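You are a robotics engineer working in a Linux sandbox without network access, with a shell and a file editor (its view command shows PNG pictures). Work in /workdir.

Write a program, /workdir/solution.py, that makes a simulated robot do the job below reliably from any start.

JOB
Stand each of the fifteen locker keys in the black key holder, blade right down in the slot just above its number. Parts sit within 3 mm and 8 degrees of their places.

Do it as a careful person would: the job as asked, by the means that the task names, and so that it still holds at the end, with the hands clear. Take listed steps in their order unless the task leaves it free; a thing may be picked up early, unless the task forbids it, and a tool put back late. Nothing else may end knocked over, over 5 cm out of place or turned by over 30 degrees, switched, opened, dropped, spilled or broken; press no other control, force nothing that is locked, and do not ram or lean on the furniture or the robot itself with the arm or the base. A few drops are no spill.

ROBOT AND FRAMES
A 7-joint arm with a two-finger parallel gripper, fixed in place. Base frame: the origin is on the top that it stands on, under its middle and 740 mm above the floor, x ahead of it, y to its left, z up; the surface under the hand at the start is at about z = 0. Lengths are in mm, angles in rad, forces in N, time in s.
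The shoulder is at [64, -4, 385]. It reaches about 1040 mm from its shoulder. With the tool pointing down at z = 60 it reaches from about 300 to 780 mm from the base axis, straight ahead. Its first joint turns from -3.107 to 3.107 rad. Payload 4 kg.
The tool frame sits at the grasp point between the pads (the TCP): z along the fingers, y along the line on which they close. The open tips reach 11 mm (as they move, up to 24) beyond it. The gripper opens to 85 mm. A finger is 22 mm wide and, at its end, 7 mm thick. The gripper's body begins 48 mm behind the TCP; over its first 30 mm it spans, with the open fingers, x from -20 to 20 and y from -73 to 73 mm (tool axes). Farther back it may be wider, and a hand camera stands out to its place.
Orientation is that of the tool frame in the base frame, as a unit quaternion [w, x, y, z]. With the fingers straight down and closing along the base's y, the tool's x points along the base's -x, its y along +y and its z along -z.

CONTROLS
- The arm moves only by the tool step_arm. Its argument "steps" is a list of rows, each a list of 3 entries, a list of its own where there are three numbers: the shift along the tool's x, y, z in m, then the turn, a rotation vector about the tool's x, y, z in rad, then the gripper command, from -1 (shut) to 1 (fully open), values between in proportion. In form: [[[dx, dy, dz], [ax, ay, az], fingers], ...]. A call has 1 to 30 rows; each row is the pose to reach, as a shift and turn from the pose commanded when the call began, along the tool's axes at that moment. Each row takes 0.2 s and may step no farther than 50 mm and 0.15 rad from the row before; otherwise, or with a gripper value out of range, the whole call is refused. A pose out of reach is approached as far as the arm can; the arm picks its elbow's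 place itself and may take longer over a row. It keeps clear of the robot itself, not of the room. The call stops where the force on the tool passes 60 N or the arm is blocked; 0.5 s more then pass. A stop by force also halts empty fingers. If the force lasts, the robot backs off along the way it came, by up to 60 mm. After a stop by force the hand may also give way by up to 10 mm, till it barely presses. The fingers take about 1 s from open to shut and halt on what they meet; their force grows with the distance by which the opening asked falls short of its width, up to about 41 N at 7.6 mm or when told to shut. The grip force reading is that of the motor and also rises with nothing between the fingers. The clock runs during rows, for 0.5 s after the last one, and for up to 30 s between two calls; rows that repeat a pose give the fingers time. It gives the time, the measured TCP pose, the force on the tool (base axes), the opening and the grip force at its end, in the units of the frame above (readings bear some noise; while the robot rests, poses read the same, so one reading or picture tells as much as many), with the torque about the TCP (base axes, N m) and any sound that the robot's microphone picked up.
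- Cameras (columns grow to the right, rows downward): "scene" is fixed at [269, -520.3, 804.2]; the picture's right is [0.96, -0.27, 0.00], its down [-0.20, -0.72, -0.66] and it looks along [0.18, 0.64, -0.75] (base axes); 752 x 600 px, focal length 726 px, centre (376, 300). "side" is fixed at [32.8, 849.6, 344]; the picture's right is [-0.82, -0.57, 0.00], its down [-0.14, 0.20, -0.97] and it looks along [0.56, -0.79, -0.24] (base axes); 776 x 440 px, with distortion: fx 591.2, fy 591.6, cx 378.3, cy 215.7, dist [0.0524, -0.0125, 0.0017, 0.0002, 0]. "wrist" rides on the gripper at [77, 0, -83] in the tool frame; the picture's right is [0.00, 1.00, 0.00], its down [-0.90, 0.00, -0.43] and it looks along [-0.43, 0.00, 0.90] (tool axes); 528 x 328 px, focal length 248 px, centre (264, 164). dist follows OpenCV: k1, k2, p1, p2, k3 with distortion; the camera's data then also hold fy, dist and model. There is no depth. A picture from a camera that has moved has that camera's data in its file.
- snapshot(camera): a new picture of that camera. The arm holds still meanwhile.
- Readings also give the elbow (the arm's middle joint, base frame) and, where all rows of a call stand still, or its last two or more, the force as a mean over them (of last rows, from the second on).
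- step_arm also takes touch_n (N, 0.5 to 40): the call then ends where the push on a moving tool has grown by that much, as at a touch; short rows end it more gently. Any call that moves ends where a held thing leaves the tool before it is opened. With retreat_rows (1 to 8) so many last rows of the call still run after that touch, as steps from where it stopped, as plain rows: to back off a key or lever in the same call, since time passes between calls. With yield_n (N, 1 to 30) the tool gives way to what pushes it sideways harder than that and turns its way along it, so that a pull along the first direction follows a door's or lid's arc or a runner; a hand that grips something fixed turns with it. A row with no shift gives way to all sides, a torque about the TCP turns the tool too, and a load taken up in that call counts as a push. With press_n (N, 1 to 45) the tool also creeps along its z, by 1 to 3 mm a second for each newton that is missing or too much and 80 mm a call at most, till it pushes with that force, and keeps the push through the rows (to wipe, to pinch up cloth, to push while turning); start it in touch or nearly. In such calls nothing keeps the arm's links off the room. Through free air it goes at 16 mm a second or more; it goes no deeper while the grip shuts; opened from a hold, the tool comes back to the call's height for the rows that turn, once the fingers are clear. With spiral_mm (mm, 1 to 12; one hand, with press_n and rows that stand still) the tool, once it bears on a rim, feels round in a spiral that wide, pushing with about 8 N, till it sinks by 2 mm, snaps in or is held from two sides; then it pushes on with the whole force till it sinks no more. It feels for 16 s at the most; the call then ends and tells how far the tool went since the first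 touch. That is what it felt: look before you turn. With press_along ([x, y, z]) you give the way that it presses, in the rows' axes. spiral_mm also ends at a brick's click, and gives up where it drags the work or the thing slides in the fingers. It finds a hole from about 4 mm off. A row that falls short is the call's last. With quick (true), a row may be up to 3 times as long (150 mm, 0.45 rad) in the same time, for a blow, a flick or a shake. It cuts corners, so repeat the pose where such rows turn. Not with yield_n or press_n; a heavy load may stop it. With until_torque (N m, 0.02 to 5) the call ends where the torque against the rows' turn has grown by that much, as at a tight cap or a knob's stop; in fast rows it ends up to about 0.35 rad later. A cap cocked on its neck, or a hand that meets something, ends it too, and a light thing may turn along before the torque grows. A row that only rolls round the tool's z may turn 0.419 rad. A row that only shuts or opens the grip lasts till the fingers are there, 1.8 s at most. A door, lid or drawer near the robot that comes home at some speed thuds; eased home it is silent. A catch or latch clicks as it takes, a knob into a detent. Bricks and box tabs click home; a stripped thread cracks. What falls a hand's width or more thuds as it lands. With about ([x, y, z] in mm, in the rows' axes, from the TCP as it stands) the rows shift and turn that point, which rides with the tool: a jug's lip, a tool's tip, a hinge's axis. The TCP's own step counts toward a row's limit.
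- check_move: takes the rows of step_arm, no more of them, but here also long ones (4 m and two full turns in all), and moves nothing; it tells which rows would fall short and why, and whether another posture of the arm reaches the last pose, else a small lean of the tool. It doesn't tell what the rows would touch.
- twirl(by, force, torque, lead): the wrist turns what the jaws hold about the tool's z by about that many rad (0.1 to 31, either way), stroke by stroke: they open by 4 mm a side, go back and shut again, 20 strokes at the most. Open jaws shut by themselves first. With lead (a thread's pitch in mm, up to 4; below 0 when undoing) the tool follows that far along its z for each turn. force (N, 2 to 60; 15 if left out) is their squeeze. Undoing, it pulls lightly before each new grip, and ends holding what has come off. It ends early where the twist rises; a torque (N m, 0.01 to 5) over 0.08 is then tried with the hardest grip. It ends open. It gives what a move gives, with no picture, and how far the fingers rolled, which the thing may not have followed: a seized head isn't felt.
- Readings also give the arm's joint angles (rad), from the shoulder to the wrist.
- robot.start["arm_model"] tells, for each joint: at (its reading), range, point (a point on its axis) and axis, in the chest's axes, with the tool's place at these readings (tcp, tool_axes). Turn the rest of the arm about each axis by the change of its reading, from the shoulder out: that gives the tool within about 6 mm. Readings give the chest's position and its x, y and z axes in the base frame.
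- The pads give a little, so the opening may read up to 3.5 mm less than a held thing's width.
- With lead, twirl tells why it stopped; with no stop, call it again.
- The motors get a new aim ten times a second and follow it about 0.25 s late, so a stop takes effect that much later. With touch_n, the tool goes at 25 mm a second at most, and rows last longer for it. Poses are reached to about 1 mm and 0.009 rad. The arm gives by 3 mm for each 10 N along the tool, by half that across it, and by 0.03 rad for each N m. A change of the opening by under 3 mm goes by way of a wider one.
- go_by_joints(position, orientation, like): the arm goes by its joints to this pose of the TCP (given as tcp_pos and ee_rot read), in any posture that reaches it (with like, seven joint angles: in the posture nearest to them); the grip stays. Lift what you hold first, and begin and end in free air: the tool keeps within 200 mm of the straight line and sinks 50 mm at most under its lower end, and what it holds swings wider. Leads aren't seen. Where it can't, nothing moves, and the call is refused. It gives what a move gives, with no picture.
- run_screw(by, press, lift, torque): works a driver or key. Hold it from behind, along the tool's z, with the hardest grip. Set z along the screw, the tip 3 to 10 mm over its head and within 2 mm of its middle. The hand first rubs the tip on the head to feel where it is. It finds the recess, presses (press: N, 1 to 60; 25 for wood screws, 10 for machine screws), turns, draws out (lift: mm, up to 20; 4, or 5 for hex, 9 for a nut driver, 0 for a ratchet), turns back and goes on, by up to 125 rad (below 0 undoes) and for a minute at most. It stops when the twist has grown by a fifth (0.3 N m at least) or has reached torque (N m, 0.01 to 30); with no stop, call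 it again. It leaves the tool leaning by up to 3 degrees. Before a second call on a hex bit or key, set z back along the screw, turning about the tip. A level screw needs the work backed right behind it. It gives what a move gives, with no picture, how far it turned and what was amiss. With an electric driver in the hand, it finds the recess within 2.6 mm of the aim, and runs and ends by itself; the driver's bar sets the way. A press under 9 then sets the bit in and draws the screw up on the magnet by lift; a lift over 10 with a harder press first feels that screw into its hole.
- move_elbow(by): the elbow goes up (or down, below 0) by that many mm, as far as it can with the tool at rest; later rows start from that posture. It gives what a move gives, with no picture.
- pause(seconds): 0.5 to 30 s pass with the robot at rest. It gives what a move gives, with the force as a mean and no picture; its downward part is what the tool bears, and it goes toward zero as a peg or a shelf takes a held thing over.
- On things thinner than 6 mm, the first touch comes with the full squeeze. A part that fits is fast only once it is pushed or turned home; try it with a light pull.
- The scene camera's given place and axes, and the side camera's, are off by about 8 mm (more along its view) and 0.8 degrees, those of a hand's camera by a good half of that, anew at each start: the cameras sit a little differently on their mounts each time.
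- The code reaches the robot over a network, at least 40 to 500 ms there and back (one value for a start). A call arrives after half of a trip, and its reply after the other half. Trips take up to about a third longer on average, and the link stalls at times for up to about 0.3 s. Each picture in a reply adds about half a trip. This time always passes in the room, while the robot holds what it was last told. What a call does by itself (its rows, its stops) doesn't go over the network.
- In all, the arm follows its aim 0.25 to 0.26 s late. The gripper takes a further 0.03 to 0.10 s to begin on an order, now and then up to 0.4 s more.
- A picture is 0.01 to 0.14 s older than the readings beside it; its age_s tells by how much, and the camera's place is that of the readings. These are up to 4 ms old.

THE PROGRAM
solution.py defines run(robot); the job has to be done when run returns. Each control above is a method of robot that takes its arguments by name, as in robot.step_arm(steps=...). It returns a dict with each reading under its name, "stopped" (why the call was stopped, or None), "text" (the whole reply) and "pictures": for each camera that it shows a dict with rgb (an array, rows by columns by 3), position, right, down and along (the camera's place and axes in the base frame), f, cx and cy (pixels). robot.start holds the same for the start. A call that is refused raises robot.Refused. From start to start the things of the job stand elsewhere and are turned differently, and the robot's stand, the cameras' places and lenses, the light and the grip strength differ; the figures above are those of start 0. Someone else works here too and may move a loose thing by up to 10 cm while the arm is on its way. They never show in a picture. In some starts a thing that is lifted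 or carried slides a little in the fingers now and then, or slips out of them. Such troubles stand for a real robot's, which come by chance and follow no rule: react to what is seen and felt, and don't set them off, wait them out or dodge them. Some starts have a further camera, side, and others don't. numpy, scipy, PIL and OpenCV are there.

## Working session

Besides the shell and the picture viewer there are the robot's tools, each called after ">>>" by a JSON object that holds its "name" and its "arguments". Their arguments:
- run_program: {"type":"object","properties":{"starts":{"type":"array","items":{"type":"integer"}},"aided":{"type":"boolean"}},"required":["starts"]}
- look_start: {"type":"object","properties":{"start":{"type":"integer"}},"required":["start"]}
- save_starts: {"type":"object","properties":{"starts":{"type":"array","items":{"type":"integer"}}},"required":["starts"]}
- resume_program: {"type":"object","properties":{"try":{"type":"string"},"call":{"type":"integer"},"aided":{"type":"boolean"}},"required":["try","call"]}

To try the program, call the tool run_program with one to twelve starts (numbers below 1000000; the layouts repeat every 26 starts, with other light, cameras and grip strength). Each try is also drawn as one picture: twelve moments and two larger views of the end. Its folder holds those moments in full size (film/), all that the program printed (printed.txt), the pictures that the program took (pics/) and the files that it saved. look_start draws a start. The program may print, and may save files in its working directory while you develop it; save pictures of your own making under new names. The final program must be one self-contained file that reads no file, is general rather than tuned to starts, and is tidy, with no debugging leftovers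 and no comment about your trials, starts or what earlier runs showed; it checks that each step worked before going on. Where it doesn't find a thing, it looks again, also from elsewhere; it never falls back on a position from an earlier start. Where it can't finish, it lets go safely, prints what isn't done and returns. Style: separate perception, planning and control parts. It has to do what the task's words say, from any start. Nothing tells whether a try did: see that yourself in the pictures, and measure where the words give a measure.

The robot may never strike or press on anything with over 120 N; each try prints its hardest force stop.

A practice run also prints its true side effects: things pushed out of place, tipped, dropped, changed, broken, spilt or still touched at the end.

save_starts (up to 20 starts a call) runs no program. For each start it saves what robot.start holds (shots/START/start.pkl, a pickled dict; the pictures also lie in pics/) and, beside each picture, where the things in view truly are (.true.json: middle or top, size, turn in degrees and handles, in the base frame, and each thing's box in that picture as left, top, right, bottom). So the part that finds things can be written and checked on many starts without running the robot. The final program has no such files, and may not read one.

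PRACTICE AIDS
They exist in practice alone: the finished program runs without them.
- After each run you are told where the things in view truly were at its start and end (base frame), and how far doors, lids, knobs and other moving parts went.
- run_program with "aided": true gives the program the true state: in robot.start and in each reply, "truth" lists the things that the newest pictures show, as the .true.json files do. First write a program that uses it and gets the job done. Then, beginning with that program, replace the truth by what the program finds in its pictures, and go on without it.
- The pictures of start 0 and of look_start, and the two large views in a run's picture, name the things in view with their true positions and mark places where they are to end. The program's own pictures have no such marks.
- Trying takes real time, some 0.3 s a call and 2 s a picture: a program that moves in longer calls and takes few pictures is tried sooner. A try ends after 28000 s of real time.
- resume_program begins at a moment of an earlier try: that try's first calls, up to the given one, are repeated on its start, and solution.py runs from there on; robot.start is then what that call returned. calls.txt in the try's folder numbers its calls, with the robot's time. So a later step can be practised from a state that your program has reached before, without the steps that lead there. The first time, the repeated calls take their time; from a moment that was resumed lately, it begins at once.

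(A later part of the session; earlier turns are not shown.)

```bash
cd /workdir && cat src/d_control.py
```

```text
# ======================================================================================
# Control
# ======================================================================================


class Trouble(Exception):
    """A step did not work."""


class Hand:
    """The robot's controls, with its latest readings and the pose that it was last told."""

    def __init__(self, robot):
        self.robot, self.grip, self.held_width = robot, 1.0, None
        self.note(robot.start, None)

    def note(self, reply, aim):
        """Keeps the readings of a reply and tells whether its call was stopped."""
        w, x, y, z = reply["ee_rot"]
        self.tool = make_pose(reply["tcp_pos"], Rotation.from_quat([x, y, z, w]).as_matrix())
        self.joints, self.opening = np.array(reply["joint angles"]), reply["gripper_width"]
        arrived = aim is not None and not reply["stopped"] and max(gap(aim, self.tool)) < 4
        self.aim = aim if arrived else self.tool
        return bool(reply["stopped"])

    @property
    def holds(self):
        return self.held_width is not None and self.opening > self.held_width - 6

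    def move(self, *targets, touch=8.0, pace=12.0):
        """Goes straight from pose to pose and tells whether something stopped the hand on the way."""
        poses = []
        for start, target in zip((self.aim, *targets), targets):
            distance, angle = gap(start, target)
            count = min(int(max(distance / pace, angle / 4)) + 1, 29 // len(targets))
            poses += [start @ nudge(offset(start, target) * row / count) for row in range(1, count + 1)]
        steps = [offset(self.aim, pose) for pose in poses]
        rows = [[(step[:3] / 1000).tolist(), np.radians(step[3:]).tolist(), self.grip] for step in steps]
        return self.note(self.robot.step_arm(steps=rows, **({"touch_n": touch} if touch else {})), targets[-1])

    def rise(self, height):
        target = above(self.aim, height)
        if self.move(target, touch=None, pace=16.0) and self.move(target):
            raise Trouble("the hand was stopped as it rose")

    def go(self, pose, joints):
        """Goes by the joints to a posture and tells whether the arm was stopped."""
        x, y, z, w = Rotation.from_matrix(pose[:3, :3]).as_quat().tolist()
        try:
            reply = self.robot.go_by_joints(position=pose[:3, 3].tolist(), orientation=[w, x, y, z], like=joints.tolist())
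        except self.robot.Refused:
            if np.abs(joints - self.joints).max() > 1.2:
                raise
            return self.move(pose, touch=None, pace=16.0)
        return self.note(reply, pose)

    def set_jaws(self, opening):
        self.grip, self.held_width = float(np.clip(opening / 42.5 - 1, -1, 1)), None
        self.note(self.robot.step_arm(steps=[[[0, 0, 0], [0, 0, 0], self.grip]]), self.aim)

    def close_on(self, width):
        self.set_jaws(0)
        self.held_width = width
        return self.holds and self.opening < width + 2.5

    def picture(self, camera):
        return self.robot.snapshot(camera=camera)["pictures"][camera]

    def look(self, mount):
        self.note(self.robot.pause(seconds=0.5), self.aim)
        return View(self.picture("wrist"), self.tool, mount, self.opening)


# ======================================================================================
# The job
# ======================================================================================

TRIES = 8


class Job:
    def __init__(self, robot):
        self.start, self.hand, self.arm = robot.start, Hand(robot), Arm(robot.start)
        self.failures = (Trouble, robot.Refused)
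        self.fixed_cameras = [camera for camera in ("scene", "side") if camera in robot.start["pictures"]]
        self.world = self.planner = self.prints = self.grasp = self.held = None
        self.done = set()

    # Getting about

    def go_to(self, goal):
        """Brings the arm through free air to a posture."""
        hand = self.hand
        legs = self.planner.route(hand.joints, goal, hand.opening, self.held)
        if legs is None:
            raise Trouble("there is no free way for the arm")
        for joints in legs:
            stopped = hand.go(self.arm.forward(joints)[0], joints)
            self.check_hold()
            if stopped:
                raise Trouble("the arm was stopped on its way")

    def check_hold(self):
        if self.held is not None and not self.hand.holds:
            raise Trouble("the key slipped out of the fingers")

    def look(self):
        return self.hand.look(self.world.mount)

    def look_at(self, target, ways, spins=range(0, 360, 30)):
        """The wrist camera's view of a place, or None where the arm cannot show it."""
        joints = self.planner.view(self.hand.joints, target, ways, spins)
        if joints is None or self.planner.route(self.hand.joints, joints, self.hand.opening) is None:
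            return None
        self.go_to(joints)
        return self.look()

    # Finding the holder

    def find_holder(self):
        """The holder's rough pose from any camera, if need be with the hand turned about."""
        pictures = self.start["pictures"]
        for attempt in range(8):
            for camera in (*self.fixed_cameras, "wrist"):
                holder = find_holder(View(self.hand.picture(camera) if attempt else pictures[camera]))
                if holder is not None:
                    return holder
            self.hand.move(shift(z=15) @ self.hand.tool @ turn("z", 40 * np.sign(self.start["joint angles"][6])))
        raise Trouble("the key holder was not found")

    def measure_holder(self):
        """Looks at the holder from several sides to fix its pose, the camera's mount and the prints."""
        given_mount = inv(self.hand.tool) @ View.given_pose(self.start["pictures"]["wrist"])
        world = self.world = World(self.find_holder(), given_mount)
        self.planner = Planner(self.arm, world)
        tour = [(sights((300, 260, 340), (0, 12, 24)), range(0, 360, 30))]
        tour += [(sights((200, 230), (30, 20, 10), range(bearing - 30, bearing + 31, 30)), range(spin - 30, spin + 31, 30))
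                 for bearing, spin in ((270, 0), (0, 90), (90, 180), (180, 270))]
        tour += [(sights((190, 220), (0, 12, 24)), (0, 180))]
        views = []
        for ways, spins in tour * 2:
            view = self.look_at(world.holder[:3, 3], ways, spins) or self.look_at(world.holder[:3, 3], ways)
            if view is None:
                continue
            views.append(view)
            if len(find_slots(view, world.holder)) < 8 and (seen := find_holder(view)) is not None:
                world.holder = seen
            if len(views) >= len(tour):
                world.holder, world.mount, agreeing = calibrate(views, world.holder, given_mount)
                self.prints = learn_prints(views, world.holder)
                if agreeing >= 5 and len(self.prints) == len(NUMBERS):
                    return views
        raise Trouble("the key holder could not be measured")

    # Finding the keys

    def missing(self):
        return [number for number in NUMBERS if number not in self.world.loose and number not in self.world.standing]

    def hints(self):
        """Coloured things that the scene camera, set right by how it saw the holder, shows on the bench."""
        view, seen = View(self.hand.picture("scene")), find_holder(View(self.start["pictures"]["scene"]))
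        if seen is not None:
            view.pose = self.world.holder @ inv(seen) @ view.pose
        return coloured_things(view, self.world, [self.world.holder_boxes()] * len(COLOURS))

    def inspect(self, place, ways):
        view = self.look_at(place, ways)
        if view is not None:
            update_world(self.world, view, self.prints)
        return view

    def examine(self, thing, first_view=None):
        """Looks at a thing from all round to tell whether it is a missing key, and how that lies."""
        world, views = self.world, [first_view] if first_view else []
        numbers = [number for number in self.missing() if colour_of(number) == thing.colour]
        for bearings in (range(0, 360, 90), range(45, 360, 90)):
            for bearing in bearings:
                view = self.look_at(thing.place, sights((180, 220, 260), (40, 28, 52), (bearing - 15, bearing + 15)))
                views += [view] if view else []
            if len(views) > 1 and (found := read_stray(views, world, self.prints, thing, numbers)):
                world.enter(*found)
                return

    def search(self, wanted):
        """Looks for keys: under the hand, where something of their colour shows, then all over the workplace."""
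        def colours():
            return {colour_of(number) for number in self.missing() if number in wanted}

        def suspects(things):
            return [thing for thing in things if thing.colour in colours() and not world.explains(thing, 22)]

        if not colours():
            return
        world, visited, examined = self.world, [], []
        origin = np.array([*self.hand.tool[:2, 3], world.bench])
        self.inspect(origin, WIDE_SIGHTS)
        hints = self.hints() if colours() else []
        sweep = [(world.holder[:3, 3], sights((240, 280), (30, 20), (side, side - 30, side + 30))) for side in (270, 90)]
        sweep += [(carry(world.holder, (x, y, -HOLDER_HEIGHT)), WIDE_SIGHTS) for x, y in SWEEP]
        while colours():
            places = [thing.place for thing in suspects(world.things + hints)
                      if apart(thing.place, visited) and not (sweep and world.next_door(thing.place))]
            if places and len(visited) < 30:
                visited.append(min(places, key=lambda place: norm(place - origin)))
                view = self.inspect(visited[-1], CLOSE_SIGHTS)
                for thing in suspects(world.things):
                    if thing.colour in colours() and not apart(thing.place, visited[-1:]) and apart(thing.place, examined):
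                        examined.append(thing.place)
                        self.examine(thing, view)
            elif sweep:
                self.inspect(*sweep.pop(0))
            else:
                return

    def relocate(self, number):
        """Finds a key that has been moved or dropped, and makes sure from all round how it lies."""
        world = self.world
        self.search([number])
        if number in world.loose and world.lies_flat(pose := world.loose[number]):
            del world.loose[number]
            self.examine(Thing(colour_of(number), pose[:3, 3]))
            world.loose.setdefault(number, pose)
        if number in self.missing():
            raise Trouble("the key was not found")

    # Handling a key

    def plan(self, number):
        return self.planner.to_holder(self.hand.joints, number) or self.planner.to_bench(self.hand.joints, number)

    def approach(self, number, transfer):
        """Hovers over a key and tells whether it still lies there, with room for the fingers."""
        world = self.world
        self.hand.set_jaws(transfer.grasp.width + JAW_SLACK)
        self.go_to(transfer.take_joints)
        view, pose = self.look(), transfer.source
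        update_world(world, view, self.prints)
        if world.lies_flat(pose):
            pose = refind_key(view, self.prints, number, pose)
        if pose is None or number not in world.loose:
            world.loose.pop(number, None)
            return False
        world.loose[number] = pose
        return self.planner.can_take(number, pose, transfer.grasp)

    def drag(self, number):
        """Draws a key out of a tight place with the finger tips."""
        hand, drag = self.hand, self.planner.drag(self.hand.joints, number)
        if drag is None:
            raise Trouble("the hand cannot get at the key")
        hand.set_jaws(0)
        self.go_to(drag.joints)
        if not (hand.move(shift(z=8) @ drag.touch, touch=4.0) or hand.move(shift(z=-7) @ drag.touch, touch=3.0, pace=2.0)):
            raise Trouble("the finger tips did not meet the key")
        pressed = shift(z=-4) @ hand.tool
        hand.move(pressed, touch=None)
        hand.move(shift(*drag.way) @ pressed, touch=14.0, pace=5.0)
        del self.world.loose[number]
        self.back_off()

    def take(self, number, grasp):
        hand, pose = self.hand, self.world.loose[number]
        target = pose @ grasp.tool
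        hand.move(above(target, 25), above(target, 0.3))
        if 0.9 < gap(hand.tool, target)[0] < 3:
            hand.move(hand.aim @ inv(hand.tool) @ target)
        tool = hand.tool
        if gap(tool, target)[0] > 2.5:
            raise Trouble("the hand met something beside the key")
        del self.world.loose[number]
        if not hand.close_on(grasp.width):
            self.let_go(grasp.width + JAW_SLACK, HOVER)
            raise Trouble("the fingers did not close on the key")
        self.grasp, self.held = grasp, centred(inv(tool) @ pose, grasp)
        hand.rise(HOVER)
        self.check_hold()

    def line_up(self, number, seat):
        """Brings the held key over its slot, going by how it is seen to sit in the fingers."""
        hand, pose = self.hand, inspection_pose(self.world.holder, seat)
        for _ in range(4):
            if hand.move(pose @ inv(self.held)):
                raise Trouble("the hand was stopped over the slot")
            view = self.look()
            self.check_hold()
            seen = fit_head(view, number, view.tool @ self.held)
            if seen is None:
                raise Trouble("the key does not show in the fingers")
            self.held = inv(view.tool) @ seen
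            if not self.planner.can_seat(hand.joints, seat, self.held):
                raise Trouble("the key has slid too far in the fingers")
            distance, angle = gap(seen, pose)
            if distance < 3.5 and angle < 4:
                return
        raise Trouble("the key does not keep still in the fingers")

    def stand(self, number, seat):
        """Feels the held key down into its slot and lets go of it there."""
        hand = self.hand
        for along, across in SEEK:
            self.line_up(number, seat)
            seated = seat @ shift(along, 0, across) @ inv(self.held)
            hand.move(shift(z=AIM - 3) @ seated)
            self.check_hold()
            hand.move(shift(z=-2) @ seated, touch=7.0, pace=3.0)
            if hand.tool[2, 3] - seated[2, 3] < 3 or not hand.holds:
                break
            hand.move(shift(z=AIM) @ seated, touch=None)
        else:
            raise Trouble("the key does not go into its slot")
        self.let_go(RELEASE, ENTRY)
        if not fills_seat(self.look(), self.world, number, seat):
            raise Trouble("the key does not stand in its slot")
        self.world.standing[number] = seat

    def lay(self, number, pose):
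        down = pose @ inv(self.held)
        if not self.hand.move(shift(z=6) @ down, touch=4.0):
            self.hand.move(shift(z=-0.3) @ down, touch=4.0, pace=2.0)
        self.let_go(self.hand.opening + JAW_SLACK, HOVER)
        if self.world.lies_flat(pose):
            self.world.loose[number] = pose

    def let_go(self, opening, height):
        self.held = None
        self.hand.set_jaws(opening)
        self.hand.rise(height)

    def put_away(self, number):
        """Brings a key to its slot, by way of the bench if need be."""
        for _ in range(8):
            if number in self.missing():
                self.relocate(number)
            if number in self.world.standing:
                return
            transfer = self.plan(number)
            if transfer is None:
                self.drag(number)
            elif self.approach(number, transfer):
                self.take(number, transfer.grasp)
                self.go_to(transfer.goal_joints)
                (self.stand if transfer.into_holder else self.lay)(number, transfer.goal)

    def back_off(self):
        """Raises the hand into free air."""
        hand = self.hand
        hand.rise(max(self.world.bench + 120 - hand.tool[2, 3], 5))
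        if not hand.holds:
            self.held = None
            hand.set_jaws(70)

    def recover(self, number):
        """Gets the hand back into free air, and a key that it still holds onto the bench."""
        for _ in range(3):
            try:
                self.back_off()
                if self.held is None:
                    return
                self.held = inv(self.grasp.tool)
                transfer = self.planner.put_down(self.hand.joints, number, self.grasp)
                if transfer is None:
                    raise Trouble("there is no place to lay the key down")
                self.go_to(transfer.goal_joints)
                return self.lay(number, transfer.goal)
            except self.failures as failure:
                print(f"Key {number}: {failure}")
        self.release()

    def release(self):
        """Lowers a key that is still held till it touches, and lets go of it there."""
        if self.hand.holds:
            self.hand.move(shift(z=self.world.bench - self.hand.tool[2, 3]) @ self.hand.aim, touch=4.0, pace=5.0)
            self.let_go(self.hand.opening + JAW_SLACK, 2 * HOVER)

    # The whole job

    def review(self):
        """Reads the standing keys from aside. Forgets those whose slot is empty and returns those seen right down."""
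        world = self.world
        doubtful = set(world.standing)
        for slants, middles in (((45, 35), (8,)), ((45, 35), NUMBERS), ((30, 55), NUMBERS)):
            for middle in middles:
                if middle not in doubtful:
                    continue
                view = self.look_at(world.standing[middle][:3, 3], sights((210, 250), slants, (270, 240, 300, 90, 60, 120)))
                if view is None:
                    continue
                doubtful -= {number for number in doubtful if reads_seated(view, self.prints, number, world.standing[number])}
                for number in doubtful & set(find_slots(view, world.holder)):
                    doubtful.remove(number)
                    del world.standing[number]
        return set(world.standing) - doubtful

    def work(self):
        for view in self.measure_holder():
            update_world(self.world, view, self.prints)
        self.search(NUMBERS)
        tries = dict.fromkeys(NUMBERS, 0)

        def waiting():
            return [number for number in NUMBERS if number not in self.world.standing and tries[number] < TRIES]

        while waiting():
            number = min(waiting(), key=lambda number: (tries[number] // 3, self.planner.rank(number)))
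            try:
                self.put_away(number)
            except self.failures as failure:
                print(f"Key {number}: {failure}")
                self.recover(number)
                self.world.loose.pop(number, None)
            tries[number] += 1
            self.done = set(self.world.standing)
            if not waiting():
                self.done = self.review()
        self.back_off()


def run(robot):
    job = Job(robot)
    try:
        job.work()
    except job.failures as failure:
        print(f"Stopped: {failure}")
        with suppress(*job.failures):
            job.release()
    left = [number for number in NUMBERS if number not in job.done]
    print(f"Not done: keys {left} were not seen to stand in their slots." if left else "All keys stand in their slots.")
```

```bash
cd /workdir && cat src/b_see.py
```

```text
# ======================================================================================
# Perception
# ======================================================================================

SHADED_RIM = 0.4  # pixels by which the colour of a shaded edge falls short of the true outline
PRINT_STEP = 0.5
PRINT_GRID = plane_grid(11, 11, PRINT_STEP)


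@dataclass
class Blob:
    colour: int
    outline: np.ndarray
    middle: np.ndarray
    area: float


class View:
    """A picture with its camera. A wrist picture also knows the pose and opening of the hand."""

    def __init__(self, picture, tool=None, mount=None, opening=None):
        self.picture, self.tool, self.opening = picture, tool, opening
        self.pose = self.given_pose(picture) if tool is None else tool @ mount
        self.focal = np.array([picture["f"], picture.get("fy", picture["f"])], float)
        self.centre = np.array([picture["cx"], picture["cy"]], float) - 0.5
        self.bulge = picture["dist"][0] if "dist" in picture else 0.0
        self.shape = picture["rgb"].shape[:2]

    @staticmethod
    def given_pose(picture):
        axes = np.stack([picture[name] for name in ("right", "down", "along")], 1)
        return make_pose(picture["position"], Rotation.from_matrix(axes).as_matrix())

    @property
    def eye(self):
        return self.pose[:3, 3]

    def project(self, points):
        local = (np.asarray(points) - self.eye) @ self.pose[:3, :3]
        flat = local[..., :2] / np.maximum(local[..., 2:], 1.0)
        spread = np.minimum((flat ** 2).sum(-1, keepdims=True), 1.0)
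        return flat * (1 + self.bulge * spread) * self.focal + self.centre

    def rays(self, pixels):
        flat = (np.asarray(pixels) - self.centre) / self.focal
        flat = flat / (1 + self.bulge * (flat ** 2).sum(-1, keepdims=True))
        return unit(flat @ self.pose[:3, :2].T + self.pose[:3, 2])

    def on_level(self, pixels, height):
        """Where the rays through some pixels come down to a height."""
        rays = self.rays(pixels)
        return self.eye + rays * (height - self.eye[2]) / np.minimum(rays[..., 2:], -1e-3)

    def pixel_size(self, point):
        return (point - self.eye) @ self.pose[:3, 2] / self.focal[0]

    def sample(self, image, points):
        pixels = self.project(points)
        return map_coordinates(image, [pixels[..., 1], pixels[..., 0]], order=1, output=np.float32)

    def cover(self, boxes, grow=0.0):
        """Mask of the pixels that some boxes cover."""
        mask = np.zeros(self.shape, np.uint8)
        for pose, half in boxes:
            pixels = self.project(box_corners(pose, half + grow)).clip(-3e4, 3e4)
            cv2.fillConvexPoly(mask, cv2.convexHull(np.round(pixels).astype(np.int32)), 1)
        return mask > 0

    @cached_property
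    def unhidden(self):
        """1 where the fingers leave the view free."""
        fingers = [] if self.tool is None else finger_boxes(self.opening)
        return 1 - self.cover([(self.tool @ pose, half) for pose, half in fingers], 1.5).astype(np.float32)

    def shows(self, points, boxes=()):
        """Whether some points are in the picture and hidden neither by the fingers nor by nearby boxes."""
        rays = points + unit(self.eye - points) * np.arange(4, 90, 4)[:, None, None, None]
        return self.sample(self.unhidden, points).min() > 0.99 and (not boxes or room_at(rays, boxes).min() > -1.5)

    def facing(self, pose):
        """The cosine of the angle at which a key's face is seen."""
        return abs(unit(self.eye - pose[:3, 3]) @ pose[:3, 2])

    def shows_print(self, pose, boxes=()):
        face = turned_towards(pose, self.eye) @ shift(z=HEAD[2])
        return self.facing(pose) > 0.35 and self.shows(carry(face, plane_grid(7, 7, 7)), boxes)

    @cached_property
    def rgb(self):
        """The picture with its colour cast taken out."""
        rgb = np.asarray(self.picture["rgb"], np.float32)
        pixels = rgb[::4, ::4].reshape(-1, 3)
        greys = pixels[(np.ptp(pixels, axis=1) < 0.3 * pixels.max(1)) & (pixels.min(1) > 25)]
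        if len(greys) < 100:
            return rgb
        return rgb / np.median(greys / greys.mean(1, keepdims=True), axis=0)

    @cached_property
    def tints(self):
        """How strongly yellow, blue and red each pixel is."""
        red, green, blue = np.moveaxis(self.rgb, -1, 0)
        return np.stack([np.minimum(red, green) - blue, blue - (2 * red + green) / 3, red - np.maximum(green, blue)])

    @cached_property
    def colours(self):
        """Masks of the yellow, blue and red pixels."""
        tints = np.stack([cv2.GaussianBlur(tint, (0, 0), 0.7) for tint in self.tints])
        strong = tints.max(0) > 5 + 0.27 * cv2.GaussianBlur(self.rgb.max(2), (0, 0), 0.7)
        return [strong & (tints.argmax(0) == colour) for colour in COLOURS]

    @cached_property
    def inks(self):
        """For each colour of ground, an image in which the print on it is bright."""
        red, green, blue = np.moveaxis(self.rgb, -1, 0)
        return [-(red + green) / 2, (red + green) / 2, (green + blue) / 2]

    def blobs(self, ignored=((), (), ())):
        """The coloured patches, leaving out some boxes for each colour."""
        found = []
        for colour, mask in enumerate(self.colours):
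            mask = (mask & ~self.cover(ignored[colour], 2)).astype(np.uint8)
            mask = cv2.morphologyEx(mask, cv2.MORPH_CLOSE, np.ones((3, 3), np.uint8))
            for contour in cv2.findContours(mask, cv2.RETR_EXTERNAL, cv2.CHAIN_APPROX_SIMPLE)[0]:
                hull = cv2.convexHull(contour)
                moments = cv2.moments(hull)
                if moments["m00"] >= 20:
                    middle = np.array([moments["m10"], moments["m01"]]) / moments["m00"]
                    found.append(Blob(colour, hull[:, 0].astype(float), middle, moments["m00"]))
        return found


def find_holder(view):
    """The holder's rough pose from its three rows of coloured labels, or None."""
    blobs = view.blobs()
    if len(blobs) < 9:
        return None
    seen = np.array([complex(*view.on_level(blob.middle, HOLDER_HEIGHT)[:2]) for blob in blobs])
    labels = np.array([complex(*(slot_of(number) + LABEL_OFFSET)[:2]) for number in NUMBERS])
    unlike = np.array([[1e3 * (blob.colour != colour_of(number)) for blob in blobs] for number in NUMBERS])
    best, most = None, 8
    for first, second in product(range(len(blobs)), repeat=2):
        step = seen[second] - seen[first]
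        if blobs[first].colour != blobs[second].colour or abs(abs(step) - SLOT_PITCH[0]) > 9:
            continue
        for column in range(4):
            heading = step / abs(step)
            origin = seen[first] - heading * labels[5 * blobs[first].colour + column]
            for tolerance in (14, 11, 9):
                misses = np.abs((origin + heading * labels)[:, None] - seen) + unlike
                hits = np.flatnonzero(misses.min(1) < tolerance)
                if len(hits) < 4:
                    break
                model, found = labels[hits], seen[misses.argmin(1)[hits]]
                heading = np.exp(1j * np.angle(np.vdot(model - model.mean(), found - found.mean())))
                origin = found.mean() - heading * model.mean()
            if len(hits) > most and {0, 4} <= set(hits % 5):
                most = len(hits)
                best = shift(origin.real, origin.imag, HOLDER_HEIGHT) @ turn("z", np.angle(heading, deg=True))
    return best


def find_slots(view, holder):
    """Pixels of the slot mouths that show near where the holder's pose puts them, by number."""
    step = 0.25
    x, y, _ = np.moveaxis(plane_grid(11.5, 11.5, step), -1, 0)
    ring = (np.hypot(x, y) < 10) & ((np.abs(x) > 5.8) | (np.abs(y) > 2.7))
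    ring = cv2.GaussianBlur(ring.astype(np.float32), (0, 0), 2.5)
    grey, window, found = view.rgb.min(2), plane_grid(24, 24, step), {}
    for number in NUMBERS:
        mouth = holder @ shift(*slot_of(number))
        scores = cv2.matchTemplate(view.sample(grey, carry(mouth, window)), ring, cv2.TM_CCOEFF_NORMED)
        _, peak, _, (column, row) = cv2.minMaxLoc(scores[1:-1, 1:-1])
        around = scores[row:row + 3, column:column + 3]
        if peak < 0.88 or around.max() > peak:
            continue
        fine = [(low - high) / (2 * (low + high - 2 * top) - 1e-9) for low, top, high in (around[1], around[:, 1])]
        right, down = (np.add((column + 1, row + 1), fine) - len(scores) // 2) * step
        mouth = mouth @ shift(right, -down)
        if view.shows(carry(mouth, plane_grid(10, 10, 5))):
            found[number] = view.project(mouth[:3, 3])
    return found


def calibrate(views, holder, mount):
    """Fits the holder's pose and the wrist camera's mount to the slots in several wrist views.

    Returns both and the number of views that agree with them; the views get their fitted poses.
    """
    sightings = [(view, slots) for view in views if len(slots := find_slots(view, holder)) >= 4]

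    def unpack(values):
        return holder @ nudge([*values[:3], 0, 0, values[3]]), mount @ nudge(values[4:])

    def misses(values):
        fitted_holder, fitted_mount = unpack(values)
        for view in views:
            view.pose = view.tool @ fitted_mount
        return [(view.project(carry(fitted_holder, [slot_of(number) for number in slots]))
                 - list(slots.values())).ravel() for view, slots in sightings]

    trust = np.array([0.001, 0.001, 0.1, 0.001, 0.1, 0.1, 0.1, 0.6, 0.6, 0.6])
    fit = least_squares(lambda values: np.concatenate([*misses(values), trust * values]), np.zeros(10),
                        loss="soft_l1", f_scale=0.4)
    return *unpack(fit.x), sum(np.median(np.abs(miss)) < 0.6 for miss in misses(fit.x))


def standardised(values):
    values = values - values.mean()
    return values / max(norm(values), 1e-6)


def learn_prints(views, holder):
    """What the face of each key shows: the number of its label on the holder, underlined."""
    x, y, _ = np.moveaxis(PRINT_GRID, -1, 0)
    underline = np.clip((7.05 - np.abs(x)) / PRINT_STEP, 0, 1) * np.clip((1.1 - np.abs(y + 7.7)) / PRINT_STEP, 0, 1)
    underline = cv2.GaussianBlur(underline, (0, 0), 0.9)
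    prints = {}
    for number in NUMBERS:
        on_label = (PRINT_GRID - (0, 1.9, 0)) / (0.98 if number < 10 else 0.89)
        inside = (np.abs(on_label[..., :2]) < LABEL[:2] - 1.5).all(-1)
        points = carry(holder, slot_of(number) + LABEL_OFFSET + on_label[inside])
        clear = sorted((view for view in views if view.shows(points)), key=lambda view: norm(view.eye - points[0]))
        if clear:
            ink = np.mean([standardised(view.sample(view.inks[colour_of(number)], points)) for view in clear[:3]], 0)
            ground, full = np.percentile(ink, (25, 97))
            face = underline.copy()
            face[inside] += (ink - ground) / (full - ground)
            prints[number] = face.astype(np.float32)
    return prints


def fit_print(views, prints, number, pose, free):
    """Moves a key's pose along some of its six freedoms till its print matches the views best.

    Returns the correlation and the pose.
    """
    wanted = standardised(prints[number].ravel())
    face = PRINT_GRID.reshape(-1, 3) + (0, 0, HEAD[2])

    def moved(values):
        return pose @ nudge(values @ np.eye(6)[list(free)])

    def misses(values):
        inks = [view.sample(view.inks[colour_of(number)], carry(turned_towards(moved(values), view.eye), face))
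                for view in views]
        return np.concatenate([standardised(ink) - wanted for ink in inks]).astype(float)

    def slopes(values):
        return np.stack([(misses(values + step) - misses(values - step)) / 0.6 for step in 0.3 * np.eye(len(free))], 1)

    fit = least_squares(misses, np.zeros(len(free)), slopes, max_nfev=20, ftol=1e-3)
    return 1 - fit.cost / len(views), moved(fit.x)


def match_prints(view, prints, numbers, around, radius):
    """Tries prints, at every turn, in the plane of a key's face at `around` and within a radius of it.

    Returns the correlation and the rough pose of each likely one, by number.
    """
    window = plane_grid(11 + radius, 11 + radius, PRINT_STEP) + (0, 0, HEAD[2])
    ink, best = view.inks[colour_of(numbers[0])], {}
    for angle in range(0, 360, 10):
        frame = turned_towards(around, view.eye) @ turn("z", angle)
        patch = view.sample(ink, carry(frame, window))
        for number in numbers:
            scores = cv2.matchTemplate(patch, prints[number], cv2.TM_CCOEFF_NORMED)
            _, score, _, at = cv2.minMaxLoc(np.where(scores < 0.999, scores, 0))
            if score > best.get(number, (0.55,))[0]:
                right, down = (np.array(at) - len(scores) // 2) * PRINT_STEP
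                best[number] = score, frame @ shift(right, -down)
    return best


def read_flat_keys(view, prints, colour, around):
    """The poses, by number, of the keys that lie flat close to a given pose."""
    matches = match_prints(view, prints, numbers_of(colour), around, 9)
    fits = {number: fit_print([view], prints, number, pose, (0, 1, 5)) for number, (_, pose) in matches.items()}
    keys = {}
    for number, (score, pose) in fits.items():
        rivals = [rival for other, (rival, place) in fits.items() if other != number and gap(pose, place)[0] < 15]
        if score > max(0.8, max(rivals, default=0) + 0.03) and view.shows(carry(pose, PRINT_GRID + (0, 0, HEAD[2]))):
            keys[number] = pose
    return keys


def stray_middle(views, world, thing):
    """The point near a thing at which most views show its colour where nothing known accounts for it."""
    known = world.on_holder(thing.colour) + [(pose, HEAD) for pose in world.loose.values()]
    heights = np.arange(4, 75, 2.5)[:, None, None, None] * (0, 0, 1)
    points = (plane_grid(35, 35, 2.5) + heights + (*thing.place[:2], world.bench)).reshape(-1, 3)
    points = points[room_at(points, world.holder_boxes()) > 3]
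    votes = np.zeros(len(points))
    for view in views:
        strays = view.colours[thing.colour] * np.where(view.cover(known, 1), 0.4, 1.0)
        votes += view.sample(cv2.GaussianBlur(strays, (0, 0), 8 / view.pixel_size(thing.place)), points)
    return points[votes.argmax()]


def fit_freely(views, world, prints, number, pose):
    """The correlation and pose of a key fitted in all freedoms, or flat on the bench where that fits as well."""
    for count, free in ((1, (0, 1, 5)), (2, range(6)), (len(views), range(6))):
        clear = [view for view in views if view.shows_print(pose, world.holder_boxes())]
        if len(clear) < 2:
            return 0.0, pose
        score, pose = fit_print(sorted(clear, key=lambda view: -view.facing(pose))[:count], prints, number, pose, free)
    pose = pose if pose[2, 2] > 0 else pose @ turn("y", 180)
    flat_score, flat = fit_print(clear, prints, number, world.laid_flat(pose), (0, 1, 5))
    return score, flat if flat_score > score - 0.02 else pose


def read_stray(views, world, prints, thing, numbers):
    """Reads a key that may lean, stand on an edge or lie on something, from views round it.

    Returns its number and pose, or None.
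    """
    middle, solids = stray_middle(views, world, thing), world.holder_boxes()
    guesses = []
    for tilt, count in ((0, 1), (25, 6), (48, 12), (70, 15), (90, 16)):
        for heading in np.linspace(0, 360, count, endpoint=False):
            around = shift(*middle) @ turn("z", heading) @ turn("x", tilt)
            view = max(views, key=lambda view: unit(view.eye - middle) @ around[:3, 2] + view.shows_print(around, solids))
            guesses += [(score, number, pose) for number, (score, pose) in match_prints(view, prints, numbers, around, 8).items()]
    fits = []
    for _, number, pose in sorted(guesses, key=lambda guess: -guess[0])[:10]:
        score, pose = fit_freely(views, world, prints, number, pose)
        taken = solids + [(other, HEAD) for other in world.loose.values()]
        if score > 0.75 and room_at(pose[:3, 3], taken) > 3 and pose[2, 3] > world.bench + 3:
            fits.append((score, number, pose))
    return max(fits, key=lambda fit: fit[0])[1:] if fits else None


def head_outline(view, pose):
    """Pixels round the eight rounded corners of a key's head."""
    centres = carry(pose, CORNERS * (HEAD - HEAD_ROUNDING))
    rays = unit(centres - view.eye)
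    across = unit(np.cross(rays, view.pose[:3, 1]))
    angles = np.linspace(0, 2 * np.pi, 24, endpoint=False)[:, None, None]
    rims = centres + HEAD_ROUNDING * (np.cos(angles) * across + np.sin(angles) * np.cross(rays, across))
    return view.project(rims).reshape(-1, 2)


def sharp_outline(view, blob):
    """A head's outline to a fraction of a pixel, without the glow that it casts on the pads and the blade."""
    zoom = 4
    low = np.maximum(blob.outline.min(0).astype(int) - 6, 0)
    high = blob.outline.max(0).astype(int) + 7

    def enlarged(image):
        image = cv2.GaussianBlur(image, (0, 0), 0.6)[low[1]:high[1], low[0]:high[0]]
        return cv2.resize(image, None, fx=zoom, fy=zoom, interpolation=cv2.INTER_LINEAR)

    def disc(pixels):
        return cv2.getStructuringElement(cv2.MORPH_ELLIPSE, (pixels * zoom + 1,) * 2)

    tint = enlarged(view.tints[blob.colour])
    purity = tint / (enlarged(view.rgb.max(2)) + 5)
    inside = np.zeros(tint.shape, np.uint8)
    cv2.fillConvexPoly(inside, np.round((blob.outline - low + 0.5) * zoom - 0.5).astype(np.int32), 1)
    core = cv2.morphologyEx(inside * (purity > 0.75 * np.percentile(purity[inside > 0], 60)), cv2.MORPH_OPEN, disc(1))
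    level = cv2.dilate(tint * core, disc(5))
    head = cv2.dilate(core, disc(4)) * (tint > np.maximum(level / 2, 4))
    spans = head.shape[1] - head.argmax(1) - head[:, ::-1].argmax(1)
    points = cv2.findNonZero(head * (spans > 0.4 * zoom * np.ptp(blob.outline[:, 0]))[:, None])
    return blob.outline if points is None else (cv2.convexHull(points)[:, 0] + 0.5) / zoom - 0.5 + low


def fit_head(view, number, pose):
    """Fits an upright key, which can slide and pivot between the jaws, to the outline of its head.

    The lower corners lie in the shade of the pads and are left out. Returns the pose, or None
    where no such head shows near the given one.
    """
    expected = view.project(pose[:3, 3])
    size = view.pixel_size(pose[:3, 3])
    blobs = [blob for blob in view.blobs() if blob.colour == colour_of(number)
             and norm(blob.middle - expected) * size < 20 and blob.area * size ** 2 > 220]
    if not blobs:
        return None
    angles = np.radians([0, 0, 88, 90, 92, 180, 180, 200, 250, 270, 290, 340])
    directions = np.stack([np.cos(angles), np.sin(angles)])
    outline = sharp_outline(view, min(blobs, key=lambda blob: norm(blob.middle - expected)))
    extents = (outline @ directions).max(0) + SHADED_RIM * np.round(1 + directions[1])
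    trust = np.array([0.8, 0.5, 0.3, 0.12])

    def misses(values):
        model = (head_outline(view, pose @ nudge([*values, 0, 0])) @ directions).max(0)
        return np.concatenate([model - extents, trust * values])

    fit = least_squares(misses, np.zeros(4), loss="soft_l1", f_scale=0.6)
    return pose @ nudge([*fit.x, 0, 0]) if np.abs(fit.fun[:len(angles)]).mean() < 1.0 else None


def refind_key(view, prints, number, pose):
    """The exact pose of a key that still lies about where it was, or None."""
    score, found = fit_print([view], prints, number, pose, (0, 1, 5))
    distance, angle = gap(pose, found)
    return found if score > 0.8 and distance < 4 and angle < 6 else None


def filling(view, number, pose):
    """The share of a head's place in the picture that has the key's colour."""
    inside = view.cover([(pose, HEAD)], -2)
    return view.colours[colour_of(number)][inside].sum() / max(inside.sum(), 1)


def fills_seat(view, world, number, seat):
    """Whether a key's colour fills the place of its head over the slot and spreads no farther."""
    around = view.cover([(seat, HEAD)], 11) & ~view.cover([(seat, HEAD)] + world.on_holder(colour_of(number)), 3)
    return filling(view, number, seat) > 0.6 and view.colours[colour_of(number)][around].sum() < 0.1 * around.sum()


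def reads_seated(view, prints, number, seat):
    """Whether the print of this number, and of no other, shows where that of a key right down would."""
    if not view.shows_print(seat):
        return False
    fits = {other: fit_print([view], prints, other, seat, (0, 1)) for other in numbers_of(colour_of(number))}
    score, pose = fits.pop(number)
    return score > max(0.7, *(rival for rival, _ in fits.values())) and gap(seat, pose)[0] < 3


def coloured_things(view, world, ignored):
    """All that shows in the colour and about the size of a key, apart from some boxes."""
    things = []
    for blob in view.blobs(ignored):
        on_holder = room_at(view.on_level(blob.middle, world.holder[2, 3]), world.holder_boxes()) < 1
        place = view.on_level(blob.middle, world.bench + on_holder * HOLDER_HEIGHT + HEAD[2] + 1)
        x, y, _ = carry(inv(world.holder), place)
        if 100 < blob.area * view.pixel_size(place) ** 2 < 4000 and abs(x) < 520 and -450 < y < 390:
            things.append(Thing(blob.colour, place))
    return things


def update_world(world, view, prints):
    """Brings the loose keys and other things up to date with a wrist view."""
    def legible(place):
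        return place[2] < world.holder[2, 3] and 0 < view.pixel_size(place) / unit(view.eye - place)[2] < 1.9

    def in_sight(place):
        return (view.pixel_size(place) < 1.5 and unit(view.eye - place)[2] > 0.35
                and view.shows(place + plane_grid(16, 16, 8)))

    def in_clear_sight(place):
        return in_sight(place) and view.shows(place + plane_grid(8, 8, 8), world.holder_boxes())

    for number, pose in list(world.loose.items()):
        if in_clear_sight(pose[:3, 3]) and filling(view, number, pose) < 0.3:
            del world.loose[number]
    askew = {number: (pose, HEAD) for number, pose in world.loose.items() if not world.lies_flat(pose)}
    things = coloured_things(view, world, [world.on_holder(colour) + list(askew.values()) for colour in COLOURS])
    for thing in things:
        if legible(thing.place):
            keys = read_flat_keys(view, prints, thing.colour, shift(*thing.place[:2], world.bench + HEAD[2]))
            world.loose.update({number: keys[number] for number in set(keys) - set(world.standing) - set(askew)})
    things = [thing for thing in things if in_sight(thing.place)]
    things += [thing for thing in world.things if not in_clear_sight(thing.place)
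               and all(norm(thing.place - other.place) > 25 for other in things)]
    world.things = [thing for thing in things if not world.explains(thing, 20)]
```

```bash
cd /workdir && cat src/z_debug.py src/chaos.py dev.py ev.sh simplan.py; ls runs | tail -20; ls runs/014_start38 | head; ls runs/014_start38/pics | wc -l; head -c 1500 runs/014_start38/calls.txt
```

```text
# ---- development logging ----
import pickle, time, traceback
np.set_printoptions(precision=2, suppress=True, linewidth=200)
_LOG = []
_print = print
def print(*a):
    with open('dbg.txt', 'a') as f: _print(*a, file=f)
    if str(a[0])[:1].isupper() and 'Chaos' not in str(a) and 'on purpose' not in str(a): _print(*a)
_J = []
def _d6(a, b):
    s = inv(a) @ b
    return np.r_[s[:3, 3], np.degrees(Rotation.from_matrix(s[:3, :3]).as_rotvec())]
class _Robot:
    def __init__(s, r): s.r = r; s.start = r.start; s.Refused = r.Refused; s.n = 0
    def __getattr__(s, name):
        def call(**k):
            s.n += 1
            try: x = getattr(s.r, name)(**k)
            except s.Refused as e: print(s.n, name, 'REFUSED', e); raise
            if name == 'snapshot':
                j = _J[0]
                _LOG.append(dict(n=s.n, cam=k['camera'], pic=dict(x['pictures'][k['camera']]), tool=j.hand.tool, opening=j.hand.opening, held=j.held, world=pickle.loads(pickle.dumps({**vars(j.world), 'things': [vars(t) for t in j.world.things]})) if j.world else None, truth=x.get('truth')))
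                print(f'  [{s.n}] pic{len(_LOG) - 1}', k['camera'])
            elif name != 'pause':
                e = f"dq {np.abs(np.array(k['like']) - x['joint angles']).max():.2f}" if 'like' in k else ''
                print(f"  [{s.n}] {name[:4]} t{x['time']} p{np.array(x['tcp_pos'])} f{np.array(x['ft_force'])} w{x['gripper_width']} {e}", 'STOP ' + str(x['stopped']) if x['stopped'] else '', *[l for l in x['text'].split('\n') if 'sound' in l or 'heard' in l])
            return x
        return call
def _wrap(owner, name, show):
    f = owner[name] if isinstance(owner, dict) else getattr(owner, name)
    def g(*a, **k):
        r = f(*a, **k); print(name, show(r, *a, **k)); return r
    if isinstance(owner, dict): owner[name] = g
    else: setattr(owner, name, g)
_G = globals()
_wrap(_G, 'fit_head', lambda r, v, n, p, *a, **k: (n, None if r is None else _d6(p, r)))
_wrap(_G, 'refind_key', lambda r, v, pr, n, p: (n, None if r is None else _d6(p, r), round(fit_print([v], pr, n, p, (0, 1, 5))[0], 2)))
_wrap(_G, 'fills_seat', lambda r, v, w, n, s: (n, r))
_wrap(Job, 'review', lambda r, j: set(NUMBERS) - r)
_wrap(_G, 'read_stray', lambda r, v, w, p, t, n: (len(v), t.place, n, None if r is None else (r[0], 'mid', carry(r[1], np.array([0, -12., 0])), 'inholder', carry(inv(w.holder), r[1][:3, 3]), 'up', r[1][2, :3])))
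_wrap(Planner, 'drag', lambda r, *a: r and (r.touch[:3, 2], r.way))
_wrap(_G, 'calibrate', lambda r, v, h, m: (r[0][:3, 3], _d6(m, r[1]), r[2], len(v)))
_wrap(_G, 'update_world', lambda r, w, *a: (sorted(w.loose), [(t.colour, carry(inv(w.holder), t.place).round().tolist()) for t in w.things]))
_wrap(Job, 'plan', lambda t, j, n: (n, 'NOPLAN') if t is None else f"KEY {n} {'holder' if t.into_holder else 'bench'} w{t.grasp.width} spin{np.degrees(np.arctan2(t.grasp.tool[1,1],t.grasp.tool[0,1])):.0f} lean{np.degrees(np.arcsin(-t.grasp.tool[2,0])):.0f} cost{t.cost:.1f} at{carry(inv(j.world.holder), j.world.loose[n][:3,3])}")
_mv = Hand.move
def _m(s, *t, **k):
    r = _mv(s, *t, **k)
    if k.get('touch') == 7.0: print('   seat err', (s.tool - t[-1])[:3, 3] - (0, 0, 2))
    return r
Hand.move = _m
_init = Job.__init__
def _i(s, r): _J.append(s); _init(s, r)
Job.__init__ = _i
_run = run
def run(robot):
    t = time.time()
    try: _run(_Robot(robot))
    except Exception: print('CRASH', traceback.format_exc())
    _print('real', time.time() - t, 'cpu', time.process_time())
    pickle.dump(dict(log=_LOG, prints=_J[0].prints), open('log.pkl', 'wb'))

_rng = np.random.default_rng(1)
_dropped = set()
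def _drop(j, n):
    h = j.hand
    d = h.aim[:3, :3].T @ np.r_[_rng.normal(0, 8, 2), 2] / 1000
    r = _rng.normal(0, 0.02, 3)
    rows = [[(d * i).tolist(), (r * i).tolist(), 0.2 if i < 4 else -1] for i in (1, 2, 3, 4)]
    h.note(h.robot.step_arm(steps=rows + rows[-1:] * 4), None)
    print('Chaos drop', n, carry(inv(j.world.holder), h.tool[:3, 3]))
    _dropped.add(n)
    raise Trouble('dropped on purpose')
_stand = Job.stand
def _s(j, n, seat):
    global _rng
    if not _dropped: _rng = np.random.default_rng(int(abs(j.world.holder[0, 3]) * 1000) + 7)
    if n not in _dropped:
        j.hand.move(shift(*_rng.normal(0, 25, 2), 5) @ j.hand.aim @ nudge([0, 0, 0, *_rng.normal(0, 12, 3)]))
        _drop(j, n)
    return _stand(j, n, seat)
Job.stand = _s
exec(''.join(open(f'/workdir/src/{n}.py').read() for n in ('a_base','b_see','c_plan')))
from util import load,save,grid
from lay import truth,N
import pickle,time,sys
np.set_printoptions(precision=2,suppress=True,linewidth=170)
def tp(r):
    w,x,y,z=r['ee_rot'];return make_pose(r['tcp_pos'],Rotation.from_quat([x,y,z,w]).as_matrix())
def d6(a,b):
    s=inv(a)@b;return np.r_[s[:3,3],np.degrees(Rotation.from_matrix(s[:3,:3]).as_rotvec())]
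def truekeys(s):
    T=truth(s%26);return {n:shift(*(t:=T[f'locker {N[n-1]} key'])['centre'])@turn('z',t['yaw'])@shift(y=12) for n in NUMBERS}
import glob
def runlog(k):
    return pickle.load(open(sorted(glob.glob(f'/workdir/runs/*_start{k}/log.pkl' if isinstance(k,int) else f'/workdir/runs/{k}/log.pkl'))[-1],'rb'))
def vw(e): return View(e['pic'],e['tool'],e['world']['mount'],e['opening']) if e['cam']=='wrist' else View(e['pic'])
def wd(e):
    w=dict(e['world']);w['things']=[Thing(**t) for t in w['things']];return World(**w)
def sheet(k,idx,n=3,name='a',z=1):
    L=runlog(k)['log'];ims=[]
    for i in idx:
        im=cv2.resize(np.array(L[i]['pic']['rgb']),None,fx=z,fy=z,interpolation=cv2.INTER_CUBIC);cv2.putText(im,str(i),(5,20),0,.7,(0,255,0),2);ims.append(im)
    save(name,grid(ims,n))
import re
def inhand(run):
    """(entry, number, prints, index) for first in-hand looks"""
    R=runlog(run);d=sorted(glob.glob(f'/workdir/runs/*_start{run}' if isinstance(run,int) else f'/workdir/runs/{run}'))[-1]
    ls=open((glob.glob(d+'/dbg.txt')+[d+'/printed.txt'])[0]).read().split('\n');first=False
    for a,b in zip(ls,ls[1:]):
        if a.startswith('refind'): first=True
        if b.startswith('fit_head') and 'pic' in a:
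            i=int(re.search(r'pic(\d+)',a)[1]);e=R['log'][i]
            if first and e['held'] is not None: yield e,int(re.search(r'\((\d+)',b)[1]),R['prints'],i
            first=False
#!/bin/sh
grep -E '^(Chaos|Key|read_stray|drag|plan|CRASH|Stopped)' /workdir/runs/$1/dbg.txt | grep -v 'on purpose\|NOPLAN' | sed -E "s/array//g; s/\.[0-9]+,/&/g; s/ +/ /g; s/read_stray \(([0-9]+), \(\[[^]]*\]\), \[[^]]*\],/rs \1/; s/'mid', \(\[[^]]*\]\), 'inholder',//; s/ cost.*//; s/[][(),']//g; s/ +/ /g; s/([0-9]{2,})\.[0-9]*/\1/g"
exec(''.join(open(f'src/{n}.py').read() for n in ('a_base','b_see','c_plan')))
from util import load
from lay import truth,N
import pickle,time,sys
np.set_printoptions(precision=2,suppress=True,linewidth=170)
H=pickle.load(open('holders.pkl','rb'))
def desc(g):
    z=g.tool[:3,2];y=g.tool[:3,1];return f"s{np.degrees(np.arctan2(y[1],y[0])):.0f}l{np.degrees(np.arcsin(-g.tool[2,0])):.0f}"
def sim(s,rng=None):
    d=load(s);arm=Arm(d);q=np.array(d['joint angles']);T=truth(s)
    w=World(H[s],inv(arm.forward(q)[0])@View.given_pose(d['pictures']['wrist']));P=Planner(arm,w)
    for n in NUMBERS:
        t=T[f'locker {N[n-1]} key'];w.loose[n]=shift(*t['centre'])@turn('z',t['yaw'])@shift(y=12)
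    if rng:
        for n in NUMBERS:
            for _ in range(50):
                a=rng.uniform(0,6.3);r=rng.uniform(30,100);K=shift(r*np.cos(a),r*np.sin(a))@w.loose[n]@turn('z',rng.uniform(-40,40))
                pts=np.concatenate([surface_points(*b,5) for b in key_boxes(K)])
                if min(box_distance(pts,*o).min() for o in w.obstacles(n))>12: w.loose[n]=K;break
    out=[];t0=time.time();tot=0;legs=0
    def go(g,op,held=None):
        nonlocal q,tot,legs
        r=P.route(q,g,op,held)
        if r is None: out.append('NOROUTE');r=[g];print('NR',q,g,[carry(inv(w.holder),arm.forward(x)[0][:3,3]) for x in (q,g)],held is not None)
        top=max(arm.forward(x)[0][2,3] for x in r)
        if len(r)>5 or (held is not None and top>165): out.append(f'r{len(r)}h{top:.0f}')
        for x in r: tot+=np.abs(x-q).max();q=x;legs+=1
    for rnd in range(3):
      for n in sorted(w.loose):
        for k in range(3):
            t=P.to_holder(q,n) or P.to_bench(q,n)
            if t is None: out.append(f'{n}:FAIL({norm(w.loose[n][:2,3]-(60,0)):.0f})');break
            out.append(f"{n}{'' if t.into_holder else '*'}:{desc(t.grasp)}{'B' if t.into_holder and t.goal[:3,2]@w.holder[:3,1]>0 else ''}/{t.cost:.0f}")
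            go(t.take_joints,t.grasp.width+12);del w.loose[n]
            go(t.goal_joints,t.grasp.width,inv(t.grasp.tool))
            if t.into_holder: w.standing[n]=t.goal;break
            w.loose[n]=t.goal
    print(s,'LEFT' if w.loose else 'ok',list(w.loose),f'{time.time()-t0:.0f}s travel {tot:.0f} legs {legs}',' '.join(out),flush=True)
if __name__=='__main__':
  for s in eval(sys.argv[1]): sim(s,np.random.default_rng(s+int(sys.argv[2])) if len(sys.argv)>2 else None)
010_start35
010_start36
010_start37
010_start38
010_start39
010_start40
010_start41
011_start0
011_start3
011_start30
011_start32
012_start33
013_start1
013_start33
013_start34
013_start38
014_start1
014_start33
014_start34
014_start38
calls.txt
dbg.txt
film
film.png
log.pkl
pics
printed.txt
solution.py
444
1 1.9 s go_by_joints
2 3.3 s pause
3 3.7 s snapshot
4 7.3 s go_by_joints
5 10.7 s go_by_joints
6 13.9 s go_by_joints
7 15.2 s pause
8 15.6 s snapshot
9 18.2 s go_by_joints
10 19.6 s pause
11 20.0 s snapshot
12 22.6 s go_by_joints
13 24.7 s go_by_joints
14 26.9 s go_by_joints
15 28.3 s pause
16 28.6 s snapshot
17 32.3 s go_by_joints
18 35.6 s go_by_joints
19 38.8 s go_by_joints
20 40.2 s pause
21 40.5 s snapshot
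22 44.0 s go_by_joints
23 45.3 s pause
24 45.7 s snapshot
25 51.5 s go_by_joints
26 52.8 s pause
27 53.1 s snapshot
28 54.6 s snapshot
29 57.6 s go_by_joints
30 59.0 s pause
31 59.4 s snapshot
32 63.5 s go_by_joints
33 64.9 s pause
34 65.3 s snapshot
35 68.7 s go_by_joints
36 70.3 s go_by_joints
37 71.6 s pause
38 71.9 s snapshot
39 74.8 s go_by_joints
40 77.0 s go_by_joints
41 79.0 s go_by_joints
42 80.2 s go_by_joints
43 81.5 s pause
44 81.9 s snapshot
45 84.7 s step_arm
46 86.3 s go_by_joints
47 89.4 s go_by_joints
48 92.7 s go_by_joints
49 95.7 s go_by_joints
50 97.2 s go_by_joints
51 98.5 s pause
52 98.8 s snapshot
53 102.5 s step_arm
54 104.0 s step_arm
55 105.6 s step_arm
56 107.1 s go_by_joints
57 110.1 s go_by_joints
58 113.2 s go_by_joints
59 116.8 s go_by_joints
60 118.3 s go_by_joints
61 121.0 s step_arm
62 123.5 s step_arm
63 124.5 s step_arm
64 126.7 s step_arm
65 131.0 s go_by_joints
66 132.3 s pause
67 132.7 s snapshot
68 134.2 s snapshot
69 136.6 s go_by_joints
70 137.9 s pause
71 138.2 s snapshot
72 142.2 s go_by_joints
73 143.6 s pause
74 144.0 s sna
```

```bash
cd /workdir && grep -n 'STOP\|REFUSED' runs/014_start38/dbg.txt | grep -v 'touch' | head -20; echo; grep -E 'dq (0\.[1-9]|[1-9])' runs/014_start38/dbg.txt | head -20; cat runs/014_start38/printed.txt | tail -20
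```

```text
265:  [253] step t522.1 p[ 431.2 -233.7  142.6] f[0.  0.1 0.1] w0.0  STOP stopped in row 5: the arm was blocked (hand on something outside); the commanded pose is now the measured one
509:  [484] step t1011.9 p[ 215.6 -429.9   29.7] f[-0.8  0.2  0. ] w28.1  STOP stopped in row 3: the force on the tool changed by as much as was asked; the commanded pose now lies on the row's line, as far along as the tool got
550:  [520] step t1081.5 p[ 513.6 -132.2   27.6] f[-0.8 -0.4  1.1] w28.3  STOP stopped in row 4: the force on the tool changed by as much as was asked; the commanded pose now lies on the row's line, as far along as the tool got
899:  [850] step t1767.2 p[  96.6 -519.8   26.7] f[0.1 0.  0.4] w28.0  STOP stopped in row 4: the force on the tool changed by as much as was asked; the commanded pose now lies on the row's line, as far along as the tool got
993:  [936] step t1937.7 p[ 369.6 -129.9   83.8] f[ 0.6 -0.2  0.5] w0.0  STOP stopped in row 7: the force on the tool changed by as much as was asked; the commanded pose now lies on the row's line, as far along as the tool got
995:  [938] step t1941.0 p[ 376.3 -110.9   83.7] f[ 0.5 -0.2  0.2] w0.0  STOP stopped in row 7: the force on the tool changed by as much as was asked; the commanded pose now lies on the row's line, as far along as the tool got

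  [47] go_b t89.4 p[ 280.4 -489.5   92.5] f[-0.1  0.7 -0.4] w39.7 dq 0.13 
  [587] go_b t1226.9 p[ 347.1 -361.7  103.3] f[0.  0.5 0. ] w40.2 dq 0.14 
  [879] go_b t1825.0 p[ 202.5 -390.8   95.4] f[ 0.  -0.1 -0.1] w40.2 dq 0.11 
  [982] go_b t2026.1 p[ 378.1 -118.6  111.4] f[ 0.3  0.3 -0.2] w70.4 dq 0.18 
All keys stand in their slots.
real 2536.312566757202 cpu 159.992633885
```

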